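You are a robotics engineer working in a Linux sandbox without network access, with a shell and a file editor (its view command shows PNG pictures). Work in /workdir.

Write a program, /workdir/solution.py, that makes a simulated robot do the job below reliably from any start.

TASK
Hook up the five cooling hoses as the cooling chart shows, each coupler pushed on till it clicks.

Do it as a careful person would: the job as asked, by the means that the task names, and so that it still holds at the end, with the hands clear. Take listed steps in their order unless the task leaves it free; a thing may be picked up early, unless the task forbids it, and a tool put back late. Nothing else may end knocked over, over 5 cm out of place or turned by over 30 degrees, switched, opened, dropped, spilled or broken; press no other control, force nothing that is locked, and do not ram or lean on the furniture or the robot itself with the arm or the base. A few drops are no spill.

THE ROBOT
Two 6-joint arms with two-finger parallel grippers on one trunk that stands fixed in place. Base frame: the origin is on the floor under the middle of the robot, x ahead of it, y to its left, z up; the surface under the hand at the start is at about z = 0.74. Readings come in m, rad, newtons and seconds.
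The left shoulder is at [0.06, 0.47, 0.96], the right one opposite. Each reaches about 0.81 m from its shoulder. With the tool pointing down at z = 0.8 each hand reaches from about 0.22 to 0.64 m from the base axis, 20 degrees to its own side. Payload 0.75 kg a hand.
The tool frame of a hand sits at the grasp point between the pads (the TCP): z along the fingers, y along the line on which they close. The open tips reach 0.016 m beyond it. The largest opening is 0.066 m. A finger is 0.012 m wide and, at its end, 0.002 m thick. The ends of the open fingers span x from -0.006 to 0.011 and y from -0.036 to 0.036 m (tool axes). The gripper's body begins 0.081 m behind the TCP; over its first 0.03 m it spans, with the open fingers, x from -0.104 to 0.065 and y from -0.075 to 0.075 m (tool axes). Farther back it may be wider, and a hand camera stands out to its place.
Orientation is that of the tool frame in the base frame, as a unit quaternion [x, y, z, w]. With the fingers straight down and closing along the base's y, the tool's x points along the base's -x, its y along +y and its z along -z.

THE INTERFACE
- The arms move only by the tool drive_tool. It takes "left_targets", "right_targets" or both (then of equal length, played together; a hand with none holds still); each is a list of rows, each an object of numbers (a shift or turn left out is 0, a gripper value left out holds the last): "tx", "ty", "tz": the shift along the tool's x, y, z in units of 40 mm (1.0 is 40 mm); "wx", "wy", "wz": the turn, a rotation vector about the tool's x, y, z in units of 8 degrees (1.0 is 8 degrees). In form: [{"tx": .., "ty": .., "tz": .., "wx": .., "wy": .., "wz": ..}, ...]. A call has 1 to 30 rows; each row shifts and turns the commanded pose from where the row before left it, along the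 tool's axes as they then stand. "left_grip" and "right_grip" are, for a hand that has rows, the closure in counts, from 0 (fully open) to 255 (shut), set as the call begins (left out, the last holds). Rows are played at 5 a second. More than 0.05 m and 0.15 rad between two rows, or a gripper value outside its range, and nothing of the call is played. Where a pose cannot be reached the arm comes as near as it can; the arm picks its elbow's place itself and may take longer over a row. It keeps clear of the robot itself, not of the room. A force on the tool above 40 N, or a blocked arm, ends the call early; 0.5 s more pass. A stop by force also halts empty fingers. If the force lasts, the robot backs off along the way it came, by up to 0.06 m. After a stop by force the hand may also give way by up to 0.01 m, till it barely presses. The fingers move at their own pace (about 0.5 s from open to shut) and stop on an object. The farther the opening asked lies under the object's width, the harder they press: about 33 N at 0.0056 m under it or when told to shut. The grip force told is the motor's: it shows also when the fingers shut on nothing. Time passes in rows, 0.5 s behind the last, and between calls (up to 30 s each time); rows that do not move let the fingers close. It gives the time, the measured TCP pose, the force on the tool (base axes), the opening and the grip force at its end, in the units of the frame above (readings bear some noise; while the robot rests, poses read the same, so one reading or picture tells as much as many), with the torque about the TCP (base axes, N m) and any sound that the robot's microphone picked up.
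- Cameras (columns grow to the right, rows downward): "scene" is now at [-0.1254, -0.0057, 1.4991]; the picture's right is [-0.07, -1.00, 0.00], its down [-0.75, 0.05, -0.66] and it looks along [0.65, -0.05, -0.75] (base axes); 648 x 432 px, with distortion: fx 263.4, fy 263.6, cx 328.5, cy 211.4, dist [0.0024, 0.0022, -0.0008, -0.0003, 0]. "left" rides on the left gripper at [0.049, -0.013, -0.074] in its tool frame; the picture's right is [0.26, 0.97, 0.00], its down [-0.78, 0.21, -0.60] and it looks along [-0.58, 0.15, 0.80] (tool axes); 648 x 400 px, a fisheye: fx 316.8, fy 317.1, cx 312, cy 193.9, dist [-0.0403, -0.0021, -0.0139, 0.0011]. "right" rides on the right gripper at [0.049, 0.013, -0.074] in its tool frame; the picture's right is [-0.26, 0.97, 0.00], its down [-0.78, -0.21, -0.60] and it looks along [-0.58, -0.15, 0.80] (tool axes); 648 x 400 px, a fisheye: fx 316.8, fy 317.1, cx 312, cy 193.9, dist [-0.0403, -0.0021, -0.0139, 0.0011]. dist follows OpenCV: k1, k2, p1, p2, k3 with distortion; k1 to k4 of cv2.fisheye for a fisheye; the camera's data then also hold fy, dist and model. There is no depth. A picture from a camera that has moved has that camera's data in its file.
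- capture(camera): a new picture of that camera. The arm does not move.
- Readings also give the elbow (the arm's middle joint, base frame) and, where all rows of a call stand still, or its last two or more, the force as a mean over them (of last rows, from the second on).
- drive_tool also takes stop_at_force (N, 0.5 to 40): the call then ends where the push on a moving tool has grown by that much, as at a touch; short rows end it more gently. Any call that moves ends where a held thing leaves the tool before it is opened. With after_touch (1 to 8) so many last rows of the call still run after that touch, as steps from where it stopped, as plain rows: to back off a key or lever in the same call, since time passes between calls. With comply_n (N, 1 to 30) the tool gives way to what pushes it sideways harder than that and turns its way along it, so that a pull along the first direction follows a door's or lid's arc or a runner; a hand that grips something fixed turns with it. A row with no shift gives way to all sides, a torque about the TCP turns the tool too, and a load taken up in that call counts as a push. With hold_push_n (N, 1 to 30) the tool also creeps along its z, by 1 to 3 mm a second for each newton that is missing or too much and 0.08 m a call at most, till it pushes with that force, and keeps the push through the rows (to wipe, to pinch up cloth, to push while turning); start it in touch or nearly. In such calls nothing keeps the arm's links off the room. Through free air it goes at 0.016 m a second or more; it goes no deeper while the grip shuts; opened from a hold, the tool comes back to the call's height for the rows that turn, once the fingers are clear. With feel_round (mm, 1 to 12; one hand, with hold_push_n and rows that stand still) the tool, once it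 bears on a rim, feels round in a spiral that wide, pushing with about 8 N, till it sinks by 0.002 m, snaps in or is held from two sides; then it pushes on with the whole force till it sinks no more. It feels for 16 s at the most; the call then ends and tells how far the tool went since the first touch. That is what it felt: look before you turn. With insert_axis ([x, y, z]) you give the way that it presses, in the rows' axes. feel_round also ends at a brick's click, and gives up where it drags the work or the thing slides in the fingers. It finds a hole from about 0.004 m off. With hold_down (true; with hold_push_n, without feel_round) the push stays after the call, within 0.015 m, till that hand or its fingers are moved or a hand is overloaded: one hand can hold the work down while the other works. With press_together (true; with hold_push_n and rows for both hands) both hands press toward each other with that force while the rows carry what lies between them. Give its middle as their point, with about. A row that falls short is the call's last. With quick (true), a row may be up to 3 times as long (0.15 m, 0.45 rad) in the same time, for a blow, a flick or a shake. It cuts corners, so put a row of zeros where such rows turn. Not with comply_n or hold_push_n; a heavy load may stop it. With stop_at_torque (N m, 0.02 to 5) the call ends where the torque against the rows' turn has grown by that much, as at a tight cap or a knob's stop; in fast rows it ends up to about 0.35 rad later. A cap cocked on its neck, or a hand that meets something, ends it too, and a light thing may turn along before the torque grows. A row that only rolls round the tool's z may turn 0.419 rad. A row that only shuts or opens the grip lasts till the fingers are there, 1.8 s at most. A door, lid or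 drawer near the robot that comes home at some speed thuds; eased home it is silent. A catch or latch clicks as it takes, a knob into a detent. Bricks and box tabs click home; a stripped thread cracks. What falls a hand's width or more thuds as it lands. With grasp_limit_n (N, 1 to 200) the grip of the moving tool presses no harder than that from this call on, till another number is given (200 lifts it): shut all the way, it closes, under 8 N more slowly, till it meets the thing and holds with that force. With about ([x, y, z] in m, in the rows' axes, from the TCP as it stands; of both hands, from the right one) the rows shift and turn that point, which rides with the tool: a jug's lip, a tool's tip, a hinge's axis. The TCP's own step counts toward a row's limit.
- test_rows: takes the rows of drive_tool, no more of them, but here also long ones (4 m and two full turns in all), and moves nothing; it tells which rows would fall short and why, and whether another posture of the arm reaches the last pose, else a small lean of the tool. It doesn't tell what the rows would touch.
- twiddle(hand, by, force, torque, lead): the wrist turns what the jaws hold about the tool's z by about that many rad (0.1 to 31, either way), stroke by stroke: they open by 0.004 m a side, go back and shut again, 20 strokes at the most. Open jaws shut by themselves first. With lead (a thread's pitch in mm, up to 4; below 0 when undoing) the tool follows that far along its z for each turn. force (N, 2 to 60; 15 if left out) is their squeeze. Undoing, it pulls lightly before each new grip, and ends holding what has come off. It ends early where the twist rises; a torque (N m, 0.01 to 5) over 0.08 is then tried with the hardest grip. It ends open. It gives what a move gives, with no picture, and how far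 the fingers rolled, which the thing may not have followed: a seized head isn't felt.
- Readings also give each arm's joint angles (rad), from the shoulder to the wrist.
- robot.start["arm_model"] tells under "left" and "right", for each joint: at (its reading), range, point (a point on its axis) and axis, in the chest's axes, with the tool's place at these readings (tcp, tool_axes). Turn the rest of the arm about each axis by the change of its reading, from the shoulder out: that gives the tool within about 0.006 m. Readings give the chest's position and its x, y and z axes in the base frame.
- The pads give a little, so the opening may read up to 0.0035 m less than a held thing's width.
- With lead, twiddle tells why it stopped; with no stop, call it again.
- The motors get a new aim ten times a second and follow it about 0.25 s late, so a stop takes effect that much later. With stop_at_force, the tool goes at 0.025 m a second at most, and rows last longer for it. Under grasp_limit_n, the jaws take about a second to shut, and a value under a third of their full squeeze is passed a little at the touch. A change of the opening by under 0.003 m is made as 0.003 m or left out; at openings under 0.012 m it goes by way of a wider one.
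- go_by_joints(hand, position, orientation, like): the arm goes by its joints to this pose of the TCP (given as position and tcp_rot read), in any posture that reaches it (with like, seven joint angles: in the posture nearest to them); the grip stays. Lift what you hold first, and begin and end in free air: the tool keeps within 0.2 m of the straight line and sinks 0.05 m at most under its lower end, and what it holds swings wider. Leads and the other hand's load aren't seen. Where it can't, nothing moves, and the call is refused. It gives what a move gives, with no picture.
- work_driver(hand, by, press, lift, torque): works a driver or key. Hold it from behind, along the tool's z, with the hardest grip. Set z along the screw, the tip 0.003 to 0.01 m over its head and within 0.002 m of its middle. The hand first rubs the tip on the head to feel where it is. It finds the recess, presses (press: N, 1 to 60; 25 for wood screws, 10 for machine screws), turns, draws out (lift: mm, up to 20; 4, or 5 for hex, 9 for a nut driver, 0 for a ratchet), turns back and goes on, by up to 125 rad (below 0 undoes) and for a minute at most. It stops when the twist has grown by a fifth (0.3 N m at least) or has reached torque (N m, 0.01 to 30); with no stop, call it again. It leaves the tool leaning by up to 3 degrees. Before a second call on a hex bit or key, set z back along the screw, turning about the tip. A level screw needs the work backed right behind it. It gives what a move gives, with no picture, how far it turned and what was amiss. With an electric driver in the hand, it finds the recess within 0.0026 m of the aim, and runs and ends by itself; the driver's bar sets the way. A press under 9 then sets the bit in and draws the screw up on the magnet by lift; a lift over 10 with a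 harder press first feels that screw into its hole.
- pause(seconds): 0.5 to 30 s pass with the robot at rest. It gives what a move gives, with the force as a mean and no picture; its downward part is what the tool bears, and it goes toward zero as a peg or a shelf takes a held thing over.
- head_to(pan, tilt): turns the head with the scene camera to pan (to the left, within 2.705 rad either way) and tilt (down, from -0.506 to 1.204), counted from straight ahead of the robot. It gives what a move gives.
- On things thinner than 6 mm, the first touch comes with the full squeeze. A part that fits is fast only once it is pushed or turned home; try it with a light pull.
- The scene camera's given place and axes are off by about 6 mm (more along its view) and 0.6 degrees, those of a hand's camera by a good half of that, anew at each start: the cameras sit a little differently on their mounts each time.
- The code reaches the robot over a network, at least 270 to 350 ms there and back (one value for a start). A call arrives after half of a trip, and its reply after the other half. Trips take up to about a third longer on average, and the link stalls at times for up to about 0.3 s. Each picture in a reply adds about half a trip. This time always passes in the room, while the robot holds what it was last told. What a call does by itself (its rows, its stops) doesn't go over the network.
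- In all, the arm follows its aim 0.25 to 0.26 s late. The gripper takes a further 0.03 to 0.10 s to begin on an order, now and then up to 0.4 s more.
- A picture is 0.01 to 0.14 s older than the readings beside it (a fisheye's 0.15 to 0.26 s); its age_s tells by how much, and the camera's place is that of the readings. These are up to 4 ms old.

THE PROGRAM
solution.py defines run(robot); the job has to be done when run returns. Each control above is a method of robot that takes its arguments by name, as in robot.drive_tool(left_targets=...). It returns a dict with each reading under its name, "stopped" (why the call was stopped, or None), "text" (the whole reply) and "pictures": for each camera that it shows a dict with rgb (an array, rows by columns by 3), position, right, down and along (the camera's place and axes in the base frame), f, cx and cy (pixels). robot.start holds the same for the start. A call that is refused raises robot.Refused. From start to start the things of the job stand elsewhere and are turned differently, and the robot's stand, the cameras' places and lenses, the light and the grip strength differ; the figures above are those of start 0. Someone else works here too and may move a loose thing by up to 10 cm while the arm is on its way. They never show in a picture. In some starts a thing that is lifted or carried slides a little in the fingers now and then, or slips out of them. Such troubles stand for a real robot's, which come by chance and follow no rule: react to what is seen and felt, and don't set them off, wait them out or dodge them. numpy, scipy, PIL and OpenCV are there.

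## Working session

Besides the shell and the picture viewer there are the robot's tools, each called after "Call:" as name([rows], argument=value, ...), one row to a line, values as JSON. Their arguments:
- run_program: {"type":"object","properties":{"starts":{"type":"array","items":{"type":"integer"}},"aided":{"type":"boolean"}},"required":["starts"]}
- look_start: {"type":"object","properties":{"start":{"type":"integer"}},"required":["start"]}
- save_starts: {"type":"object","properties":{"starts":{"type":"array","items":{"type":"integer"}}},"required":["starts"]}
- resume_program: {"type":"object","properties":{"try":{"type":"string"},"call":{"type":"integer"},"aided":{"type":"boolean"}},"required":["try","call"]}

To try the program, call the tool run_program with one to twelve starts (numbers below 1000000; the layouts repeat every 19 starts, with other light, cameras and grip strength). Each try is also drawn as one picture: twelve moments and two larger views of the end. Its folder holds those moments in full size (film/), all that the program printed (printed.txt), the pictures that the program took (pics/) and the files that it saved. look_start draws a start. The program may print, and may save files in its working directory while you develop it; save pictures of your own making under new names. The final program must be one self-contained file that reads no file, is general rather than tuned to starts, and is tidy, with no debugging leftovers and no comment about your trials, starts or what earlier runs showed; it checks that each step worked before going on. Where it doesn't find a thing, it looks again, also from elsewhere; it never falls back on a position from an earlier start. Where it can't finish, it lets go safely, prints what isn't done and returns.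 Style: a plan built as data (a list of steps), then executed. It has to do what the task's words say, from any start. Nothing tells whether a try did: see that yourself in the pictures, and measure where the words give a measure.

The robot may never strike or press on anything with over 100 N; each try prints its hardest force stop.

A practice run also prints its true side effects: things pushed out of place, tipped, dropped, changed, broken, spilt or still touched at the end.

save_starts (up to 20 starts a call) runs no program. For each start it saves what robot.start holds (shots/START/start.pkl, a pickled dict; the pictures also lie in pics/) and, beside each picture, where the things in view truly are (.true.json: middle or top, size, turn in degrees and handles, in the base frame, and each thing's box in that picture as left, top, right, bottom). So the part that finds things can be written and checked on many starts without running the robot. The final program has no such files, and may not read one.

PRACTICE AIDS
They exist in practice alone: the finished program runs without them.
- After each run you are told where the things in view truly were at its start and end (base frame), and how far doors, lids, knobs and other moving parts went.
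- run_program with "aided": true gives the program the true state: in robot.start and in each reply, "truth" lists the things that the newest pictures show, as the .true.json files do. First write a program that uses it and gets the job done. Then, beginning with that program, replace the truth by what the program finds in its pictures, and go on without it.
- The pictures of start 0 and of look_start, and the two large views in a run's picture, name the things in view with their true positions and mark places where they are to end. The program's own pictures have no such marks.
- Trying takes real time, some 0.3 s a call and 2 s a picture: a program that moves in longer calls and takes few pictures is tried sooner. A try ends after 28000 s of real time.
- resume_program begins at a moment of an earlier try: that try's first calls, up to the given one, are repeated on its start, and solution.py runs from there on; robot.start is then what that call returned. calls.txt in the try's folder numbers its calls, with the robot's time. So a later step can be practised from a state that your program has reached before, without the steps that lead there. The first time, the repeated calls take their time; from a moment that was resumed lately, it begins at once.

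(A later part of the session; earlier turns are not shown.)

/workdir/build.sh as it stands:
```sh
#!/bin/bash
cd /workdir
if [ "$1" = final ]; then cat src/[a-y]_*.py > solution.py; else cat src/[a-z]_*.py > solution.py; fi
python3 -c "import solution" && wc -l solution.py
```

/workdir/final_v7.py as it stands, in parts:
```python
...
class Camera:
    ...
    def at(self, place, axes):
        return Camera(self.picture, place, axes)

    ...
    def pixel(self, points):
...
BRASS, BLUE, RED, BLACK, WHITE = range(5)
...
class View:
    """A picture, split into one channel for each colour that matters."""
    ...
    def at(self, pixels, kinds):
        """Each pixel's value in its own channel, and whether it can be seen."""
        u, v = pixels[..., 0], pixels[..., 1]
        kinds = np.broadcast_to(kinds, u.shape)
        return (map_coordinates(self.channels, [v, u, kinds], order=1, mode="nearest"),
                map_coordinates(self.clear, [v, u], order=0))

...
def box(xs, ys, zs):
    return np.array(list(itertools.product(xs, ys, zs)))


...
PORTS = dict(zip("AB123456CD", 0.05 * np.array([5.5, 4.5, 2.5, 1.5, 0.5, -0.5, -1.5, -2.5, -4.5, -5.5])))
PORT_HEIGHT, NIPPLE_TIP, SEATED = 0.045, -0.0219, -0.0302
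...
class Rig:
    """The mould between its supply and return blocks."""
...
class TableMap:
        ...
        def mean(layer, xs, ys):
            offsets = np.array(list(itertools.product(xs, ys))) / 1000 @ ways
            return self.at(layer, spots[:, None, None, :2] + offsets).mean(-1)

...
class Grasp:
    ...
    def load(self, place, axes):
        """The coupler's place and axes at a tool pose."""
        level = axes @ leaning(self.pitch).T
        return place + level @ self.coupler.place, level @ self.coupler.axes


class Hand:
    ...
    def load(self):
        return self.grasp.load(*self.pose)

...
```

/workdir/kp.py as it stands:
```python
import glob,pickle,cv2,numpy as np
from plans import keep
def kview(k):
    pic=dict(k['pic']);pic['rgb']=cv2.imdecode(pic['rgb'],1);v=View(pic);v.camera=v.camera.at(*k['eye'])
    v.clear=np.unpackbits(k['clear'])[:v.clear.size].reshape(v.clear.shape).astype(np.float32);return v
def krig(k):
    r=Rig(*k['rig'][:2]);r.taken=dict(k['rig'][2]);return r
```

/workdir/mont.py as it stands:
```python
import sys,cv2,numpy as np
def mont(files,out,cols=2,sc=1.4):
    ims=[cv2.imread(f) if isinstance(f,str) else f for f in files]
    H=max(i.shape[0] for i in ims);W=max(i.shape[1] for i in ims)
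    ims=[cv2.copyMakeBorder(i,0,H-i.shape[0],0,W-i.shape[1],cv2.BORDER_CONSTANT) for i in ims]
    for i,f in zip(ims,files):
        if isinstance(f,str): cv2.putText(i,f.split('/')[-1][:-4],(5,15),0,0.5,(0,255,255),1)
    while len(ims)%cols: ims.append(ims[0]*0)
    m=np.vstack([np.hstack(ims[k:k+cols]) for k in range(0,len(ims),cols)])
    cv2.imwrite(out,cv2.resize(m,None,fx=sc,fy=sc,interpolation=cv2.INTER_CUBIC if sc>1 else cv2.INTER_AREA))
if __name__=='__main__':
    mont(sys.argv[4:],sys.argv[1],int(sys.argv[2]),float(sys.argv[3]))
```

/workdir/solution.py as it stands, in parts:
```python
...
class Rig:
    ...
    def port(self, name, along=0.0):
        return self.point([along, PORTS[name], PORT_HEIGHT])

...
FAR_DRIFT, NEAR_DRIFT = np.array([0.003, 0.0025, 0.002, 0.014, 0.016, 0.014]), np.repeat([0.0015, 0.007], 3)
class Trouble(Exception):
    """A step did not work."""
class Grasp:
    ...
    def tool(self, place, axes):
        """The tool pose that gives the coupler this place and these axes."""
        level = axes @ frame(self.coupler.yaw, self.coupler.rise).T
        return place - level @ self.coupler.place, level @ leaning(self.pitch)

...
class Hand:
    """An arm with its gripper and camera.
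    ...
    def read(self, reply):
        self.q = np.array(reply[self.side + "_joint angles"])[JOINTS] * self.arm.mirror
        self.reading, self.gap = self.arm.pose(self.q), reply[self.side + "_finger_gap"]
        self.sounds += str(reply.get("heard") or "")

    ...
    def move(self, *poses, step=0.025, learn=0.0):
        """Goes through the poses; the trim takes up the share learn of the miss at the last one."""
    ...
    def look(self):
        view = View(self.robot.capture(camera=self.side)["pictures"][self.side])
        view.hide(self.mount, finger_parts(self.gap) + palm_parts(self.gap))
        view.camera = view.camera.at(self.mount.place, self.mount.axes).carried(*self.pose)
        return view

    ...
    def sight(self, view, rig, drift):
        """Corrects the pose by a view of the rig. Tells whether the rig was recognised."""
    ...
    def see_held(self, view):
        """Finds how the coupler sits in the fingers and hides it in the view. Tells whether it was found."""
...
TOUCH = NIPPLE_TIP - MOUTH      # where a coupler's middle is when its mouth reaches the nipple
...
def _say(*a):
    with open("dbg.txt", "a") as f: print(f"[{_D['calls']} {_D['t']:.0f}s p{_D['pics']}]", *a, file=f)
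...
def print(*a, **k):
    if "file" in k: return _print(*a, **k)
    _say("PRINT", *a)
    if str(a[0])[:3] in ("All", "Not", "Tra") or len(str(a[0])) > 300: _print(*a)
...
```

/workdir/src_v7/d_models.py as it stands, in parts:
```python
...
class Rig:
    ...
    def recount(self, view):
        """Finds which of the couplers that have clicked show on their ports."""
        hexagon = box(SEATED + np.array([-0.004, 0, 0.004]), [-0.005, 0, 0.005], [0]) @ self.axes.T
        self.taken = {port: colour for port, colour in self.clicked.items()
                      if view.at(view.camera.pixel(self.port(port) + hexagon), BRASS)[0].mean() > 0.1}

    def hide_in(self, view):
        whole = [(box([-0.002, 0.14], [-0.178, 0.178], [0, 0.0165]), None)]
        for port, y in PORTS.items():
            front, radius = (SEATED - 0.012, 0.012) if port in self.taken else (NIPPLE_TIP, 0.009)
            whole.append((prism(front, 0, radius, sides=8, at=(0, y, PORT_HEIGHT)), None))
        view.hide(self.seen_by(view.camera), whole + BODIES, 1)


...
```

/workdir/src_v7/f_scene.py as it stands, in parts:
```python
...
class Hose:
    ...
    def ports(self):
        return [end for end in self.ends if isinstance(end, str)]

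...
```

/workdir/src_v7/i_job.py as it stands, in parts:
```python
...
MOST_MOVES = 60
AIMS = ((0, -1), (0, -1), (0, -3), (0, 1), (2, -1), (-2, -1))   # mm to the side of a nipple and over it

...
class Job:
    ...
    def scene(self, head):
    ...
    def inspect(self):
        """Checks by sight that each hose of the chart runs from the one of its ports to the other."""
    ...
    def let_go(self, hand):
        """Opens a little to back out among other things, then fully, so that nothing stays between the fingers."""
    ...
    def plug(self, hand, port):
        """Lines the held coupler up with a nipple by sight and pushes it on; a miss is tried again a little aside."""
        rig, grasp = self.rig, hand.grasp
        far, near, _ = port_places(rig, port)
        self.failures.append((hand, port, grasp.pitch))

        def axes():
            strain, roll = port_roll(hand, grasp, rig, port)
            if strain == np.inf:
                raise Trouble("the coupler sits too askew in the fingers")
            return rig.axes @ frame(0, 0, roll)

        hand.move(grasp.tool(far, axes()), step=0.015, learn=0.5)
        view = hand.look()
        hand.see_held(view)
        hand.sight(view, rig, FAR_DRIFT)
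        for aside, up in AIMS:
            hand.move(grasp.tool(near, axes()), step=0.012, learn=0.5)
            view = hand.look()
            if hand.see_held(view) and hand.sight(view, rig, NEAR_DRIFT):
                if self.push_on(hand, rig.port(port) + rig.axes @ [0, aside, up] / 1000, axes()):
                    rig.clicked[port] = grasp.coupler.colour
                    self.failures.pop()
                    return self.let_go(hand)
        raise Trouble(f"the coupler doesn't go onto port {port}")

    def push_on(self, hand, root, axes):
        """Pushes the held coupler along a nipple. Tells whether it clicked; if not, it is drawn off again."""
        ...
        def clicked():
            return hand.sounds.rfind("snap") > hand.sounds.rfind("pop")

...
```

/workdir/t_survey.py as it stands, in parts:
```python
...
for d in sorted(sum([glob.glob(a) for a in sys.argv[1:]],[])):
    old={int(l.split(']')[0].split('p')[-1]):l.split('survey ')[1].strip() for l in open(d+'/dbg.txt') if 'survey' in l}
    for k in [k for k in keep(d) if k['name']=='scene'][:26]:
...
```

View /workdir/v/m.png

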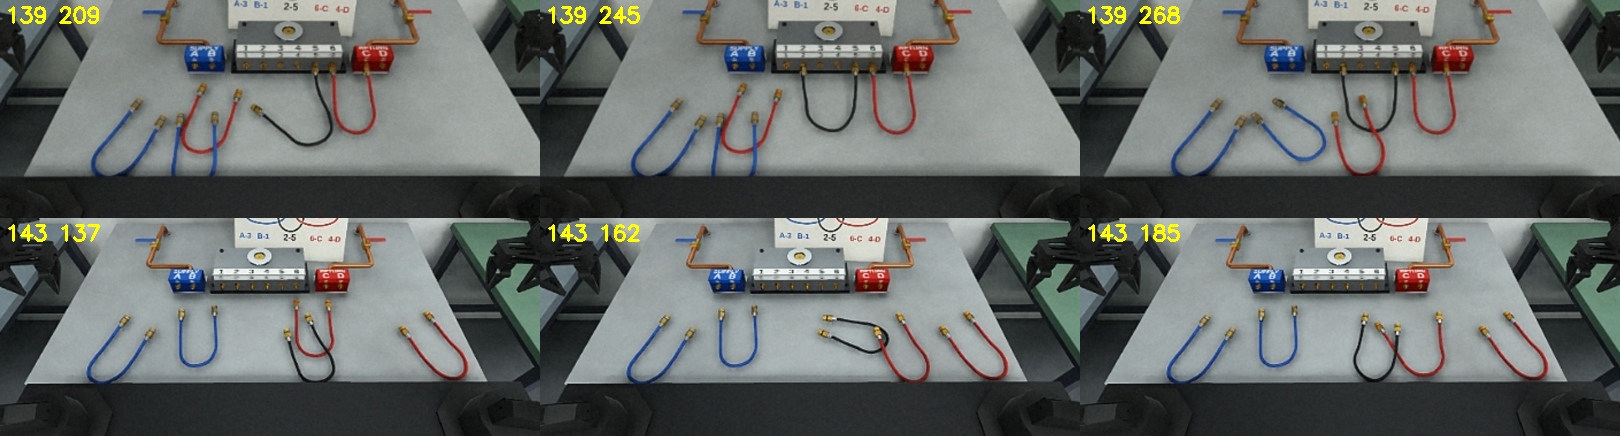

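```bash
cd /workdir; python3 - <<'E'
from ed import sub
import inspect
print(inspect.getsource(sub))
E
python3 - <<'E'
p='/workdir/src/i_job.py'
s=open(p).read()
old=s[s.index("        hand.move(grasp.tool(far, axes()), step=0.015, learn=0.5)"):s.index('        raise Trouble(f"the coupler doesn\'t go onto port {port}")')]
new='''        def seen_from(place, step, drift):
            hand.move(grasp.tool(place, axes()), step=step, learn=0.5)
            view = hand.look()
            return all([hand.see_held(view), hand.sight(view, rig, drift)])

        seen_from(far, 0.015, FAR_DRIFT)
        for aside, up in AIMS:
            if not any(seen_from(near + rig.axes @ offset / 1000, 0.012, NEAR_DRIFT) for offset in LOOKS):
                raise Trouble(f"the camera doesn't show the coupler before port {port}")
            if self.push_on(hand, rig.port(port) + rig.axes @ [0, aside, up] / 1000, axes()):
                rig.clicked[port] = grasp.coupler.colour
                self.failures.pop()
                return self.let_go(hand)
'''
s=s.replace(old,new)
s=s.replace('''AIMS = ((0, -1),''','''LOOKS = ((0, 0, 0), (0, 0, -5), (-10, 4, 0), (-20, -4, 12))     # mm from the usual place for a near look at a nipple
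AIMS = ((0, -1),''')
open(p,'w').write(s)
E
cat > inject.py <<'E'

# ---- fault injection (development only)
_I = dict(near=0, plugs=0)
_see = Hand.see_held
def _see_held(h, view):
    ok = _see(h, view); _I["near"] += 1
    if 1 < _I["near"] < 2 + _I["plugs"] % 4: _say("INJECT blind", ok); return False
    return ok
Hand.see_held = _see_held
_plug = Job.plug
def _plug2(j, h, p):
    _I["near"] = 0; _I["plugs"] += 1; return _plug(j, h, p)
Job.plug = _plug2
_push = Job.push_on
def _push2(j, h, root, axes):
    if _I["plugs"] in (4, 8):
        h.move(h.grasp.tool(root + axes[:, 0] * (TOUCH - 0.006), axes), step=0.004); _say("INJECT lost"); return True
    return _push(j, h, root, axes)
Job.push_on = _push2
E
./build.sh; cat inject.py >> solution.py; python3 -c "import solution"; awk 'length>120{print FILENAME": "FNR}' src/[a-y]*.py; diff src_v7/i_job.py src/i_job.py
```

```text
def sub(path, old, new, count=1):
    s=open(path).read()
    assert s.count(old)>=1, (path, old)
    assert count!=1 or s.count(old)==1, (path, old, s.count(old))
    open(path,'w').write(s.replace(old,new))

1880 solution.py
6a7
> LOOKS = ((0, 0, 0), (0, 0, -5), (-10, 4, 0), (-20, -4, 12))     # mm from the usual place for a near look at a nipple
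213,218c214,215
<         hand.move(grasp.tool(far, axes()), step=0.015, learn=0.5)
<         view = hand.look()
<         hand.see_held(view)
<         hand.sight(view, rig, FAR_DRIFT)
<         for aside, up in AIMS:
<             hand.move(grasp.tool(near, axes()), step=0.012, learn=0.5)
---
>         def seen_from(place, step, drift):
>             hand.move(grasp.tool(place, axes()), step=step, learn=0.5)
220,224c217,226
<             if hand.see_held(view) and hand.sight(view, rig, NEAR_DRIFT):
<                 if self.push_on(hand, rig.port(port) + rig.axes @ [0, aside, up] / 1000, axes()):
<                     rig.clicked[port] = grasp.coupler.colour
<                     self.failures.pop()
<                     return self.let_go(hand)
---
>             return all([hand.see_held(view), hand.sight(view, rig, drift)])
> 
>         seen_from(far, 0.015, FAR_DRIFT)
>         for aside, up in AIMS:
>             if not any(seen_from(near + rig.axes @ offset / 1000, 0.012, NEAR_DRIFT) for offset in LOOKS):
>                 raise Trouble(f"the camera doesn't show the coupler before port {port}")
>             if self.push_on(hand, rig.port(port) + rig.axes @ [0, aside, up] / 1000, axes()):
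>                 rig.clicked[port] = grasp.coupler.colour
>                 self.failures.pop()
>                 return self.let_go(hand)
```

Call:
run_program(starts=[135,137,144,146])

```text
start 135: the program ran to its end; ended at 1018 s after 511 calls; force stops 0; side effects: none; picture: runs/038_start135/film.png
truly, at the start (base frame, m): blue hose middle [0.323, 0.318, 0.746]; blue hose coupler middle [0.449, 0.319, 0.75], turned -115.0 degrees; blue hose coupler middle [0.404, 0.221, 0.75], turned -115.0 degrees; blue hose middle [0.327, -0.02, 0.749]; blue hose coupler middle [0.446, -0.014, 0.75], turned -113.0 degrees; blue hose coupler middle [0.427, -0.09, 0.75], turned -102.0 degrees; black hose middle [0.337, -0.364, 0.746]; black hose coupler middle [0.458, -0.33, 0.75], turned -99.0 degrees; black hose coupler middle [0.44, -0.436, 0.75], turned -99.0 degrees; red hose middle [0.358, -0.006, 0.746]; red hose coupler middle [0.466, 0.058, 0.75], turned -84.0 degrees; red hose coupler middle [0.477, -0.049, 0.75], turned -84.0 degrees; red hose middle [0.378, -0.179, 0.746]; red hose coupler middle [0.504, -0.173, 0.75], turned -113.0 degrees; red hose coupler middle [0.463, -0.272, 0.75], turned -113.0 degrees
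truly, at the end (base frame, m): blue hose middle [0.426, 0.099, 0.77]; blue hose coupler middle [0.526, 0.224, 0.785], turned -88.0 degrees; blue hose coupler middle [0.526, -0.025, 0.785], turned -91.0 degrees; blue hose middle [0.412, 0.126, 0.774]; blue hose coupler middle [0.526, 0.175, 0.785], turned -90.0 degrees; blue hose coupler middle [0.526, 0.075, 0.785], turned -91.0 degrees; black hose middle [0.416, -0.049, 0.764]; black hose coupler middle [0.526, 0.025, 0.785], turned -90.0 degrees; black hose coupler middle [0.526, -0.125, 0.785], turned -90.0 degrees; red hose middle [0.414, -0.225, 0.764]; red hose coupler middle [0.526, -0.175, 0.785], turned -90.0 degrees; red hose coupler middle [0.526, -0.275, 0.785], turned -90.0 degrees; red hose middle [0.425, -0.2, 0.776]; red hose coupler middle [0.525, -0.075, 0.786], turned -89.0 degrees; red hose coupler middle [0.526, -0.325, 0.786], turned -90.0 degrees
All five hoses are hooked up as the chart shows.

start 137: the program ran to its end; ended at 939 s after 497 calls; force stops 0; side effects: none; picture: runs/038_start137/film.png
truly, at the start (base frame, m): blue hose middle [0.307, 0.284, 0.746]; blue hose coupler middle [0.385, 0.383, 0.75], turned -63.0 degrees; blue hose coupler middle [0.434, 0.287, 0.75], turned -63.0 degrees; blue hose middle [0.293, -0.093, 0.749]; blue hose coupler middle [0.403, -0.033, 0.75], turned -86.0 degrees; blue hose coupler middle [0.411, -0.14, 0.75], turned -87.0 degrees; black hose middle [0.333, -0.359, 0.746]; black hose coupler middle [0.437, -0.287, 0.75], turned -81.0 degrees; black hose coupler middle [0.454, -0.394, 0.75], turned -81.0 degrees; red hose middle [0.304, 0.089, 0.746]; red hose coupler middle [0.389, 0.183, 0.75], turned -67.0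 degrees; red hose coupler middle [0.431, 0.083, 0.75], turned -67.0 degrees; red hose middle [0.307, -0.165, 0.746]; red hose coupler middle [0.409, -0.09, 0.75], turned -79.0 degrees; red hose coupler middle [0.429, -0.196, 0.75], turned -79.0 degrees
truly, at the end (base frame, m): blue hose middle [0.377, 0.149, 0.769]; blue hose coupler middle [0.476, 0.275, 0.785], turned -90.0 degrees; blue hose coupler middle [0.476, 0.025, 0.785], turned -91.0 degrees; blue hose middle [0.362, 0.178, 0.772]; blue hose coupler middle [0.476, 0.225, 0.785], turned -90.0 degrees; blue hose coupler middle [0.476, 0.125, 0.785], turned -91.0 degrees; black hose middle [0.365, 0.0, 0.765]; black hose coupler middle [0.476, 0.075, 0.784], turned -91.0 degrees; black hose coupler middle [0.476, -0.075, 0.785], turned -90.0 degrees; red hose middle [0.363, -0.176, 0.768]; red hose coupler middle [0.476, -0.125, 0.785], turned -89.0 degrees; red hose coupler middle [0.476, -0.225, 0.785], turned -90.0 degrees; red hose middle [0.377, -0.149, 0.764]; red hose coupler middle [0.476, -0.025, 0.785], turned -89.0 degrees; red hose coupler middle [0.475, -0.274, 0.785], turned -92.0 degrees
All five hoses are hooked up as the chart shows.

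start 144: the program ran to its end; ended at 1205 s after 595 calls; force stops 0; side effects: none; picture: runs/038_start144/film.png
truly, at the start (base frame, m): blue hose middle [0.326, 0.356, 0.746]; blue hose coupler middle [0.425, 0.434, 0.75], turned -77.0 degrees; blue hose coupler middle [0.449, 0.329, 0.75], turned -77.0 degrees; blue hose middle [0.339, 0.056, 0.746]; blue hose coupler middle [0.456, 0.103, 0.75], turned -93.0 degrees; blue hose coupler middle [0.45, -0.004, 0.75], turned -93.0 degrees; black hose middle [0.349, -0.322, 0.746]; black hose coupler middle [0.439, -0.233, 0.75], turned -71.0 degrees; black hose coupler middle [0.474, -0.336, 0.75], turned -71.0 degrees; red hose middle [0.36, 0.184, 0.746]; red hose coupler middle [0.466, 0.253, 0.75], turned -82.0 degrees; red hose coupler middle [0.481, 0.147, 0.75], turned -82.0 degrees; red hose middle [0.305, -0.073, 0.746]; red hose coupler middle [0.43, -0.054, 0.75], turned -106.0 degrees; red hose coupler middle [0.4, -0.157, 0.75], turned -106.0 degrees
truly, at the end (base frame, m): blue hose middle [0.426, 0.2, 0.771]; blue hose coupler middle [0.526, 0.325, 0.785], turned -89.0 degrees; blue hose coupler middle [0.526, 0.075, 0.785], turned -92.0 degrees; blue hose middle [0.412, 0.227, 0.775]; blue hose coupler middle [0.526, 0.275, 0.786], turned -90.0 degrees; blue hose coupler middle [0.526, 0.175, 0.786], turned -91.0 degrees; black hose middle [0.416, 0.05, 0.764]; black hose coupler middle [0.526, 0.125, 0.785], turned -91.0 degrees; black hose coupler middle [0.526, -0.025, 0.785], turned -91.0 degrees; red hose middle [0.412, -0.127, 0.775]; red hose coupler middle [0.526, -0.075, 0.785], turned -90.0 degrees; red hose coupler middle [0.525, -0.175, 0.786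], turned -90.0 degrees; red hose middle [0.426, -0.098, 0.772]; red hose coupler middle [0.526, 0.025, 0.785], turned -90.0 degrees; red hose coupler middle [0.525, -0.225, 0.785], turned -92.0 degrees
All five hoses are hooked up as the chart shows.

start 146: the program ran to its end; ended at 934 s after 486 calls; force stops 0; side effects: none; picture: runs/038_start146/film.png
truly, at the start (base frame, m): blue hose middle [0.292, 0.438, 0.746]; blue hose coupler middle [0.418, 0.451, 0.75], turned -110.0 degrees; blue hose coupler middle [0.381, 0.349, 0.75], turned -110.0 degrees; blue hose middle [0.311, 0.11, 0.746]; blue hose coupler middle [0.431, 0.149, 0.75], turned -97.0 degrees; blue hose coupler middle [0.417, 0.042, 0.75], turned -97.0 degrees; black hose middle [0.389, -0.214, 0.751]; black hose coupler middle [0.508, -0.234, 0.751], turned -123.0 degrees; black hose coupler middle [0.474, -0.296, 0.75], turned -109.0 degrees; red hose middle [0.27, 0.181, 0.749]; red hose coupler middle [0.391, 0.2, 0.75], turned -106.0 degrees; red hose coupler middle [0.372, 0.109, 0.75], turned -101.0 degrees; red hose middle [0.382, -0.147, 0.746]; red hose coupler middle [0.457, -0.044, 0.75], turned -62.0 degrees; red hose coupler middle [0.507, -0.14, 0.75], turned -62.0 degrees
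truly, at the end (base frame, m): blue hose middle [0.426, 0.25, 0.774]; blue hose coupler middle [0.526, 0.375, 0.785], turned -90.0 degrees; blue hose coupler middle [0.526, 0.125, 0.785], turned -90.0 degrees; blue hose middle [0.414, 0.274, 0.765]; blue hose coupler middle [0.526, 0.325, 0.785], turned -90.0 degrees; blue hose coupler middle [0.526, 0.225, 0.785], turned -90.0 degrees; black hose middle [0.416, 0.113, 0.755]; black hose coupler middle [0.526, 0.175, 0.785], turned -90.0 degrees; black hose coupler middle [0.531, 0.045, 0.75], turned -96.0 degrees; red hose middle [0.427, -0.051, 0.767]; red hose coupler middle [0.526, 0.075, 0.785], turned -89.0 degrees; red hose coupler middle [0.526, -0.175, 0.785], turned -90.0 degrees; red hose middle [0.412, -0.076, 0.772]; red hose coupler middle [0.525, -0.025, 0.786], turned -89.0 degrees; red hose coupler middle [0.526, -0.125, 0.785], turned -90.0 degrees
All five hoses are hooked up as the chart shows.
```

```bash
cd /workdir; grep -E "PRINT|STOPPED|pushed F|EMPTY|INJECT lost|thud" runs/038_start*/dbg.txt | sed 's#runs/038_start##; s#/dbg.txt##' | cut -c1-150; grep -E "survey|PLUG" runs/038_start146/dbg.txt | cut -c1-200 | tail -16; python3 - <<'E'
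import cv2,glob
f=sorted(glob.glob('/workdir/runs/038_start146/pics/*scene.png'))[-1]
im=cv2.imread(f)
cv2.imwrite('/workdir/v/m.png',cv2.resize(im[140:265,190:430],None,fx=5,fy=5,interpolation=cv2.INTER_CUBIC))
E
```

```text
135:[203 430s p37] INJECT lost
135:[209 438s p38] EMPTY {'5'}
135:[343 698s p63] INJECT lost
135:[349 706s p64] EMPTY {'B'}
135:[387 782s p70] EMPTY {'B'}
135:[511 1016s p91] PRINT All five hoses are hooked up as the chart shows.
137:[197 398s p37] INJECT lost
137:[203 407s p38] EMPTY {'6'}
137:[339 661s p63] INJECT lost
137:[345 669s p64] EMPTY {'3'}
137:[497 938s p91] PRINT All five hoses are hooked up as the chart shows.
144:[97 238s p17] HEARD thud
144:[266 584s p46] INJECT lost
144:[272 593s p47] EMPTY {'4'}
144:[290 629s p54] PRINT plug: the camera doesn't show the coupler before port 4
144:[299 645s p55] EMPTY {'4'}
144:[397 835s p74] INJECT lost
144:[403 843s p75] EMPTY {'A'}
144:[595 1204s p108] PRINT All five hoses are hooked up as the chart shows.
146:[221 453s p40] INJECT lost
146:[363 714s p66] INJECT lost
146:[369 722s p67] EMPTY {'D'}
146:[486 933s p89] PRINT All five hoses are hooked up as the chart shows.
[216 445s p38] PLUG 5 left [ 0.23 -0.17] lever 0.446
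[227 461s p41] survey b['B','1'] k['2','5'] b[(404,353,-14),(442,449,-22)] r[(460,581,22),(398,657,14)] r[(390,-463,-14),(434,-369,-22)]
[240 496s p43] PLUG A left [ 0. -0.] lever 0.096
[267 536s p47] survey b['B','1'] k['2','5'] b['A',(446,275,-22)] r[(460,581,22),(398,657,14)] r[(390,-463,-14),(434,-369,-22)]
[275 550s p49] PLUG 3 left [ 0. -0.] lever 0.346
[305 600s p54] survey b['A','3'] b['B','1'] k['2','5'] r[(460,581,22),(398,657,14)] r[(390,-463,-14),(434,-369,-22)]
[319 642s p56] PLUG 4 left [ 0.1  -0.17] lever 0.396
[350 690s p62] survey b['A','3'] b['B','1'] k['2','5'] r['4',(436,-27,-29)] r[(390,-463,-14),(434,-369,-22)]
[358 705s p64] PLUG D right [0. 0.] lever 0.294
[369 722s p67] survey b['A','3'] b['B','1'] k['2','5'] r['4',(546,-111,-22)] r[(390,-463,-14),(434,-369,-22)]
[377 738s p69] PLUG D right [0. 0.] lever 0.294
[404 782s p73] survey b['A','3'] b['B','1'] k['2','5'] r['4','D'] r[(390,-463,-14),(434,-369,-22)]
[417 824s p75] PLUG C right [0. 0.] lever 0.344
[446 870s p80] survey b['A','3'] b['B','1'] k['2','5'] r['4','D'] r['C',(432,-23,29)]
[454 885s p82] PLUG 6 right [0.33 0.17] lever 0.444
[486 933s p89] survey b['A','3'] b['B','1'] k['2','5'] r['4','D'] r['6','C']
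```

View /workdir/v/m.png

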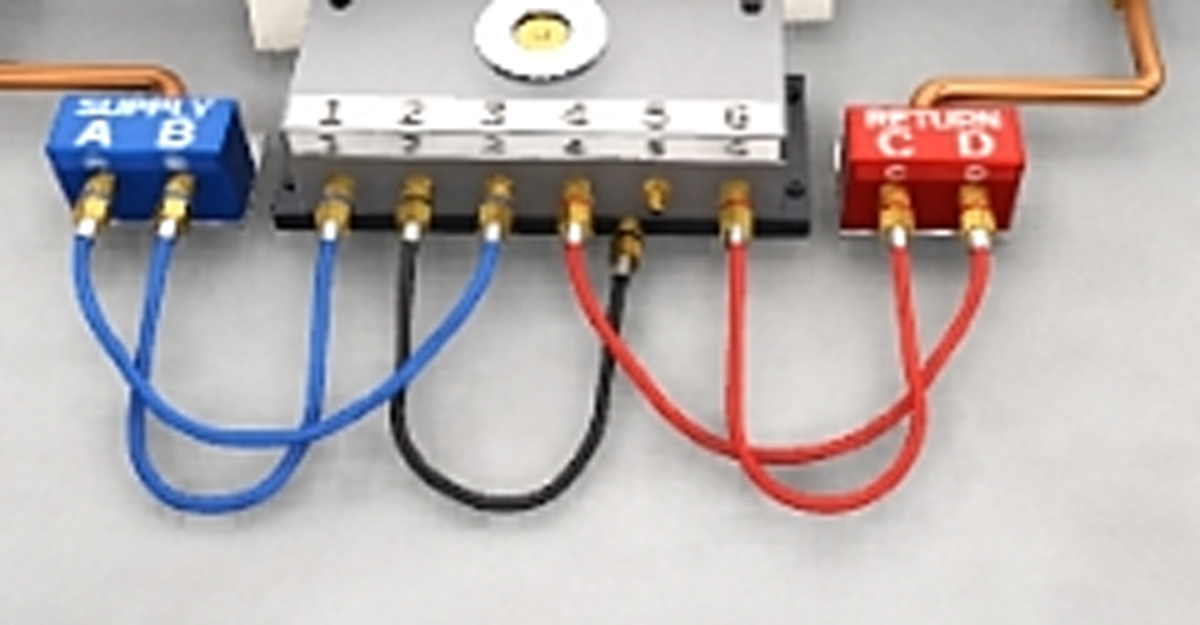

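```bash
cd /workdir; cat t_ports2.py; head -20 plans.py; cat > t_ports3.py <<'E'
import glob,pickle,sys,re
from final_v7 import *
from multiprocessing import Pool
def keep(d):
    f=open(d+'/keep.pkl','rb')
    while True:
        try: yield pickle.load(f)
        except EOFError: return
def one(d):
    out=[]
    lost={'runs/038_start146':('5',41)}.get(d)
    for k in keep(d):
        if k['name']!='scene': continue
        pic=dict(k['pic']);pic['rgb']=cv2.imdecode(pic['rgb'],1);v=View(pic);v.camera=v.camera.at(*k['eye'])
        r=Rig(*k['rig'][:2]);taken=dict(k['rig'][2])
        for p in PORTS:
            prof=np.array([v.at(v.camera.pixel(r.port(p)+box([SEATED+a],[-0.005,0,0.005],[0])@r.axes.T),BRASS)[0].mean() for a in np.arange(-0.03,0.0201,0.002)])
            t=p in taken and not(lost and p==lost[0])
            out.append((d,k['n'],p,t,prof))
    return out
if __name__=='__main__':
    ds=sorted(glob.glob('runs/03[2578]_start*'))
    with Pool(8) as P: R=sum(P.map(one,ds),[])
    pickle.dump(R,open('v/ports3.pkl','wb'))
    np.set_printoptions(suppress=True,precision=2,linewidth=220)
    print(np.arange(-30,21,2.))
    for t in (True,False):
        A=np.array([r[4] for r in R if r[3]==t]);print(t,len(A))
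        for q in (0,1,50,99,100): print(q,np.percentile(A,q,axis=0))
    for r in R:
        if r[0].endswith('038_start146') and r[2]=='5' and r[1]>40: print(r[1],r[4])
E
python3 t_ports3.py
```

```text
exec(open('dev.py').read());exec(open('kp.py').read().split('keep\n')[1])
from plans import keep
import sys
n=0
for d in sorted(sum([glob.glob(a) for a in sys.argv[1:]],[])):
    for k in keep(d):
        if k['name']!='scene': continue
        rig=krig(k);rig.clicked=dict(rig.taken);rig.recount(kview(k));n+=len(rig.clicked)
        if rig.taken!=rig.clicked: print(d[5:],k['n'],set(rig.clicked)-set(rig.taken),end='; ')
print(n)
import sys,glob,cv2,pickle,numpy as np
from mont import mont
def keep(run):
    out=[]
    with open(run+'/keep.pkl','rb') as f:
        while True:
            try: out.append(pickle.load(f))
            except EOFError: return out
if __name__=='__main__':
    exec(open('dev.py').read())
    run=sys.argv[1];K=[k for k in keep(run) if k['name']=='scene'];ims=[]
    sel=eval('K['+sys.argv[2]+']') if len(sys.argv)>2 else K
    sc=float(sys.argv[3]) if len(sys.argv)>3 else 1.0
    for k in sel:
        pic=dict(k['pic']);im=cv2.imread(sorted(glob.glob(run+'/pics/*.png'))[k['n']-1+len(glob.glob(run+'/pics/000*.png'))]);c=Camera(pic,*k['eye']);P=k['rig'][0]
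        g=np.stack(np.meshgrid(np.arange(P[0]+.03,P[0]-.37,-.002/sc),np.arange(P[1]+.45,P[1]-.45,-.002/sc),[.75],indexing='ij'),-1)[:,:,0]
        t=cv2.remap(im,*np.moveaxis(c.pixel(g).astype(np.float32),2,0),cv2.INTER_CUBIC);cv2.putText(t,str(k['n']),(3,14),0,.5,(0,0,255),1);ims.append(t)
    mont(ims,'v/a.png',max(1,int(4/sc)),1)
[-30. -28. -26. -24. -22. -20. -18. -16. -14. -12. -10.  -8.  -6.  -4.  -2.   0.   2.   4.   6.   8.  10.  12.  14.  16.  18.  20.]
True 1922
0 [0.   0.   0.   0.   0.   0.   0.   0.   0.   0.   0.01 0.03 0.07 0.12 0.17 0.23 0.28 0.3  0.3  0.27 0.19 0.13 0.07 0.   0.   0.  ]
1 [0.   0.   0.   0.   0.   0.   0.   0.   0.   0.   0.02 0.05 0.1  0.15 0.22 0.27 0.33 0.35 0.34 0.33 0.27 0.19 0.11 0.06 0.03 0.04]
50 [0.   0.   0.   0.   0.   0.01 0.01 0.02 0.04 0.06 0.09 0.14 0.2  0.27 0.35 0.43 0.5  0.54 0.56 0.57 0.58 0.59 0.59 0.6  0.6  0.58]
99 [0.06 0.06 0.06 0.07 0.08 0.09 0.1  0.11 0.13 0.16 0.2  0.25 0.32 0.4  0.5  0.57 0.63 0.67 0.69 0.68 0.67 0.67 0.7  0.75 0.75 0.73]
100 [0.08 0.08 0.08 0.09 0.11 0.13 0.13 0.15 0.17 0.19 0.23 0.29 0.38 0.46 0.55 0.6  0.69 0.73 0.75 0.72 0.72 0.75 0.78 0.79 0.78 0.79]
False 2968
0 [0.   0.   0.   0.   0.   0.   0.   0.   0.   0.   0.   0.   0.   0.   0.   0.   0.   0.   0.   0.   0.   0.   0.   0.02 0.04 0.07]
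1 [0.   0.   0.   0.   0.   0.   0.   0.   0.   0.   0.   0.   0.   0.   0.   0.   0.   0.   0.   0.   0.   0.   0.01 0.04 0.07 0.11]
50 [0.   0.   0.   0.   0.   0.   0.   0.   0.   0.   0.   0.   0.   0.   0.   0.   0.02 0.05 0.1  0.16 0.23 0.28 0.34 0.41 0.47 0.51]
99 [0.18 0.14 0.15 0.16 0.2  0.14 0.13 0.1  0.08 0.08 0.04 0.03 0.04 0.04 0.07 0.12 0.19 0.29 0.37 0.44 0.48 0.51 0.56 0.61 0.65 0.68]
100 [0.52 0.46 0.41 0.36 0.35 0.36 0.34 0.31 0.25 0.24 0.23 0.2  0.17 0.15 0.13 0.16 0.24 0.33 0.41 0.46 0.51 0.56 0.58 0.64 0.67 0.7 ]
41 [0.03 0.04 0.05 0.06 0.06 0.07 0.07 0.07 0.08 0.09 0.11 0.13 0.13 0.14 0.12 0.1  0.1  0.1  0.15 0.23 0.3  0.35 0.41 0.48 0.55 0.59]
47 [0.04 0.05 0.05 0.06 0.07 0.07 0.07 0.08 0.08 0.09 0.11 0.13 0.13 0.13 0.12 0.1  0.1  0.1  0.15 0.23 0.3  0.36 0.41 0.48 0.54 0.59]
54 [0.04 0.05 0.05 0.06 0.06 0.07 0.07 0.07 0.08 0.08 0.1  0.12 0.13 0.14 0.12 0.09 0.09 0.1  0.15 0.23 0.31 0.36 0.42 0.48 0.54 0.59]
62 [0.04 0.04 0.05 0.06 0.06 0.07 0.07 0.07 0.08 0.09 0.1  0.12 0.13 0.14 0.12 0.1  0.1  0.11 0.17 0.25 0.31 0.37 0.42 0.48 0.55 0.59]
67 [0.04 0.04 0.05 0.06 0.06 0.07 0.07 0.07 0.07 0.07 0.09 0.1  0.11 0.12 0.11 0.09 0.08 0.09 0.14 0.22 0.29 0.35 0.41 0.47 0.54 0.58]
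73 [0.04 0.05 0.05 0.06 0.07 0.07 0.07 0.07 0.07 0.07 0.09 0.1  0.11 0.12 0.11 0.09 0.09 0.1  0.15 0.23 0.29 0.35 0.41 0.48 0.55 0.59]
80 [0.04 0.04 0.05 0.06 0.07 0.07 0.07 0.07 0.07 0.08 0.1  0.12 0.13 0.15 0.13 0.11 0.1  0.1  0.15 0.23 0.3  0.35 0.41 0.48 0.54 0.58]
89 [0.04 0.05 0.06 0.07 0.07 0.07 0.07 0.07 0.07 0.08 0.1  0.12 0.13 0.14 0.12 0.1  0.1  0.11 0.17 0.26 0.33 0.38 0.43 0.5  0.56 0.6 ]
```

```bash
cd /workdir; python3 - <<'E'
import pickle,numpy as np
R=pickle.load(open('v/ports3.pkl','rb'));x=np.arange(-30,21,2)
A=np.array([r[4] for r in R]);t=np.array([r[3] for r in R])
lost=np.array([r[0].endswith('038_start146') and r[2]=='5' and r[1]>40 for r in R])
def m(a,b): return A[:,(x>=a)&(x<=b)].mean(1)
for name,s in (('hex-4..4',m(-4,4)),('hex-2..2',m(-2,2)),('hex-2..2 - fer-14..-10',m(-2,2)-m(-14,-10)),('hex-2..2 - fer-18..-14',m(-2,2)-m(-18,-14)),('hex-4..0 - fer-16..-12',m(-4,0)-m(-16,-12)),('-2..0 - -14',m(-2,0)-m(-14,-14)),('-2..0 - -18',m(-2,0)-m(-18,-18))):
    print(name,'seated min',np.sort(s[t])[[0,1,2,10,20]].round(3),'empty max',np.sort(s[~t])[[-1,-2,-3,-10,-30]].round(3),'lost',s[lost].max().round(3))
s=m(-2,2)-m(-18,-14)
print([(R[i][:3],round(s[i],2)) for i in np.argsort(-np.where(~t,s,-1))[:6]])
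print([(R[i][:3],round(s[i],2)) for i in np.argsort(np.where(t,s,1))[:6]])
E
```

```text
hex-4..4 seated min [0.225 0.228 0.23  0.252 0.272] empty max [0.166 0.162 0.162 0.154 0.136] lost 0.118
hex-2..2 seated min [0.228 0.23  0.234 0.257 0.275] empty max [0.162 0.156 0.152 0.141 0.128] lost 0.113
hex-2..2 - fer-14..-10 seated min [0.208 0.213 0.217 0.238 0.251] empty max [0.16  0.156 0.15  0.138 0.126] lost 0.029
hex-2..2 - fer-18..-14 seated min [0.228 0.23  0.23  0.254 0.273] empty max [0.16  0.156 0.15  0.137 0.126] lost 0.04
hex-4..0 - fer-16..-12 seated min [0.174 0.176 0.179 0.202 0.208] empty max [0.094 0.093 0.093 0.081 0.07 ] lost 0.053
-2..0 - -14 seated min [0.2   0.202 0.202 0.229 0.24 ] empty max [0.126 0.123 0.117 0.104 0.091] lost 0.044
-2..0 - -18 seated min [0.2   0.202 0.209 0.235 0.247] empty max [0.127 0.123 0.118 0.103 0.092] lost 0.047
[(('runs/037_start145', 47, 'D'), np.float32(0.16)), (('runs/037_start145', 42, 'D'), np.float32(0.16)), (('runs/037_start145', 52, 'D'), np.float32(0.15)), (('runs/032_start116', 22, 'D'), np.float32(0.15)), (('runs/032_start116', 37, 'D'), np.float32(0.15)), (('runs/032_start116', 17, 'D'), np.float32(0.14))]
[(('runs/032_start120', 69, 'A'), np.float32(0.23)), (('runs/032_start116', 48, 'B'), np.float32(0.23)), (('runs/032_start120', 63, 'A'), np.float32(0.23)), (('runs/032_start116', 61, 'B'), np.float32(0.23)), (('runs/032_start116', 67, 'B'), np.float32(0.23)), (('runs/032_start116', 53, 'B'), np.float32(0.23))]
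```

```bash
cd /workdir; python3 - <<'E'
p='/workdir/src/d_models.py'
s=open(p).read()
old=s[s.index('        """Finds which of the couplers that have clicked show on their ports."""'):s.index("    def hide_in(self, view):")]
new='''        """Finds which of the couplers that have clicked show on their ports: a brass hexagon, then a bare ferrule."""
        def brass(port, along):
            patch = box([-0.002, 0, 0.002], [-0.005, 0, 0.005], [0]) @ self.axes.T
            return view.at(view.camera.pixel(self.port(port, SEATED + along) + patch), BRASS)[0].mean()

        self.taken = {port: colour for port, colour in self.clicked.items()
                      if brass(port, -0.002) - brass(port, -0.014) > 0.1}

'''
open(p,'w').write(s.replace(old,new))
E
awk 'length>120{print FILENAME": "FNR}' src/[a-y]*.py; awk -F'[[ ]' '$2>=272 && $2<=312' runs/038_start144/dbg.txt | cut -c1-170 | grep -vE "  move|grip"; ls runs/038_start144 | grep -E "d0(4[7-9]|5[0-9])" | tr '\n' ' '
```

```text
[272 593s p47] EMPTY {'4'}
[272 593s p47] survey k['2','5'] b[(376,506,-14),(416,598,-14)] b[(454,330,14),(428,436,14)] r['D',(504,38,52)] r[(454,-500,-14),(472,-410,-22)]
[272 593s p47] MOVE 5 5.9 right pick:(504,38,52),25 plug:4
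[274 601s p48]   fit r[503.0, 42.8, 749.0] yaw42.7 rise-15.8 roll8.6 s0.75
[274 601s p48]   fit r[501.0, 40.4, 751.6] yaw42.8 rise-16.5 roll11.1 s0.83
[276 604s p49]   fit r[500.1, 37.9, 750.6] yaw42.8 rise-17.6 roll58.0 s0.67
[280 611s p49] picked gap 0.0112
[280 611s p49] PLUG 4 right [0.46 0.17] lever 0.497
[282 616s p50]   fit r[20.1, -0.2, -15.3] yaw0.3 rise-21.6 roll-4.1 s0.15
[282 616s p50]   rig [-0.7, 2.8, 5.7] [1.7, -1.4, 0.7] 0.72
[284 620s p51]   fit r[20.5, -0.2, -14.9] yaw0.5 rise-22.2 roll-2.7 s0.08
[284 620s p51] INJECT blind False
[284 620s p51]   rig [-1.5, 1.2, -3.0] [-0.5, 0.3, 0.2] 0.72
[286 623s p52]   fit r[19.1, -0.2, -17.6] yaw0.3 rise-25.1 roll-8.0 s0.08
[286 623s p52]   rig [1.5, -1.1, 1.6] [0.1, -0.3, -0.6] 0.68
[288 626s p53]   fit r[20.3, -0.2, -15.2] yaw0.4 rise-21.4 roll-5.7 s0.15
[288 626s p53]   rig [-0.5, 1.0, 1.1] [0.2, -0.1, 0.1] 0.68
[290 629s p54]   fit r[20.1, -0.2, -15.7] yaw0.4 rise-22.0 roll-11.5 s0.09
[290 629s p54]   rig [0.3, -0.8, -0.7] [-0.1, 0.0, -0.1] 0.76
[290 629s p54] TROUBLE in plug the camera doesn't show the coupler before port 4
[290 629s p54] PRINT plug: the camera doesn't show the coupler before port 4
[290 629s p54]   release
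[299 645s p55] EMPTY {'4'}
[299 645s p55] survey k['2','5'] b[(376,506,-14),(416,598,-14)] b[(452,330,14),(428,436,14)] r['D',(472,32,37)] r[(454,-500,-14),(472,-410,-22)]
[299 645s p55] MOVE 5 7.0 right pick:(472,32,37),20 plug:4
[301 653s p56]   fit r[469.9, 40.7, 752.4] yaw37.9 rise-7.6 roll2.2 s0.85
[301 653s p56]   fit r[469.5, 40.4, 753.0] yaw37.9 rise-7.6 roll2.3 s0.77
[303 655s p57]   fit r[467.2, 37.8, 753.8] yaw38.2 rise-8.4 roll2.3 s0.71
[310 666s p57] picked gap 0.0109
[310 666s p57] PLUG 4 right [0.62 0.35] lever 0.497
[312 670s p58]   fit r[20.8, -0.2, -10.9] yaw0.9 rise-8.3 roll34.3 s0.54
[312 670s p58]   rig [0.3, -1.7, -2.5] [-0.9, 1.2, -0.4] 0.76
d047_plan.jpg d048_c.jpg d049_c.jpg d050_c.jpg d050_r.jpg d051_c.jpg d051_r.jpg d052_c.jpg d052_r.jpg d053_c.jpg d053_r.jpg d054_c.jpg d054_r.jpg d055_plan.jpg d056_c.jpg d057_c.jpg d058_c.jpg d058_r.jpg d059_c.jpg d059_r.jpg 
```

```bash
cd /workdir; python3 - <<'E'
import cv2,numpy as np
t=[cv2.imread(f'runs/038_start144/{n}.jpg')[130:610,430:850] for n in ('d049_c','d050_c','d052_c','d058_c')]
cv2.imwrite('v/m.png',np.hstack(t))
E
```

```text
(no output)
```

View /workdir/v/m.png

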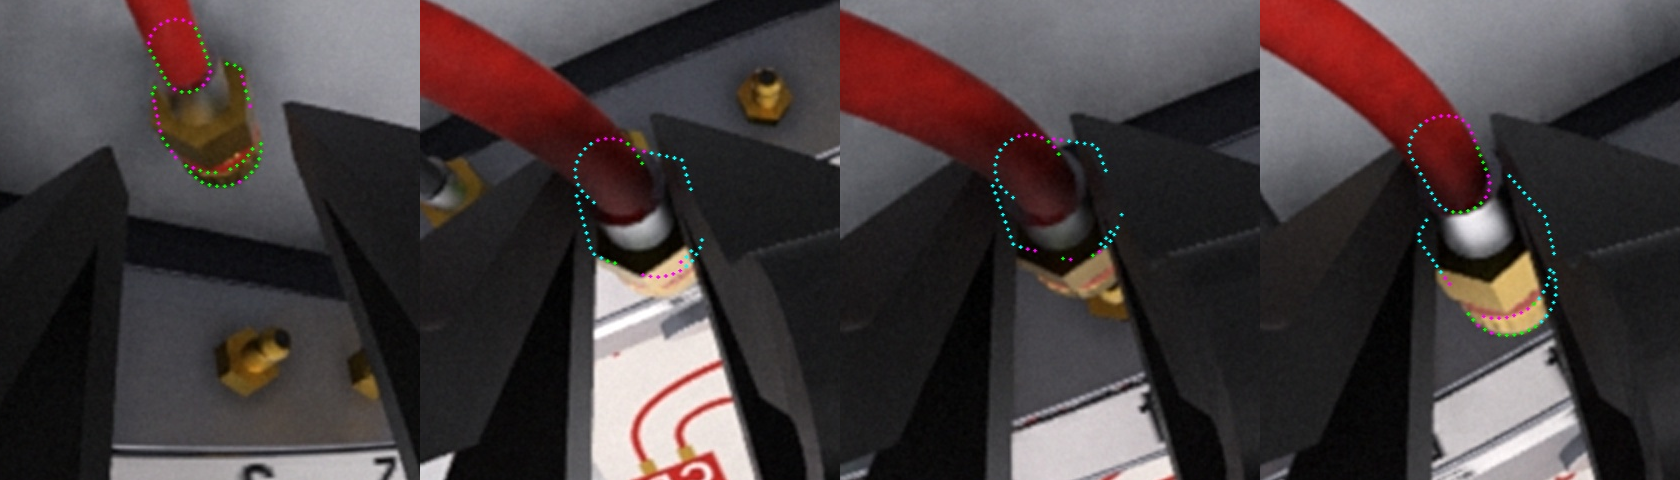

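```bash
cd /workdir
./build.sh; python3 t_ports2.py 'runs/03[78]_start*' | cut -c1-600; cat inject.py | sed 's/in (4, 8)/in (4, 7, 11)/' >> solution.py; python3 -c "import solution"
```

```text
1883 solution.py
038_start146 41 {'5'}; 038_start146 47 {'5'}; 038_start146 54 {'5'}; 038_start146 62 {'5'}; 038_start146 67 {'5'}; 038_start146 73 {'5'}; 038_start146 80 {'5'}; 038_start146 89 {'5'}; 935
```

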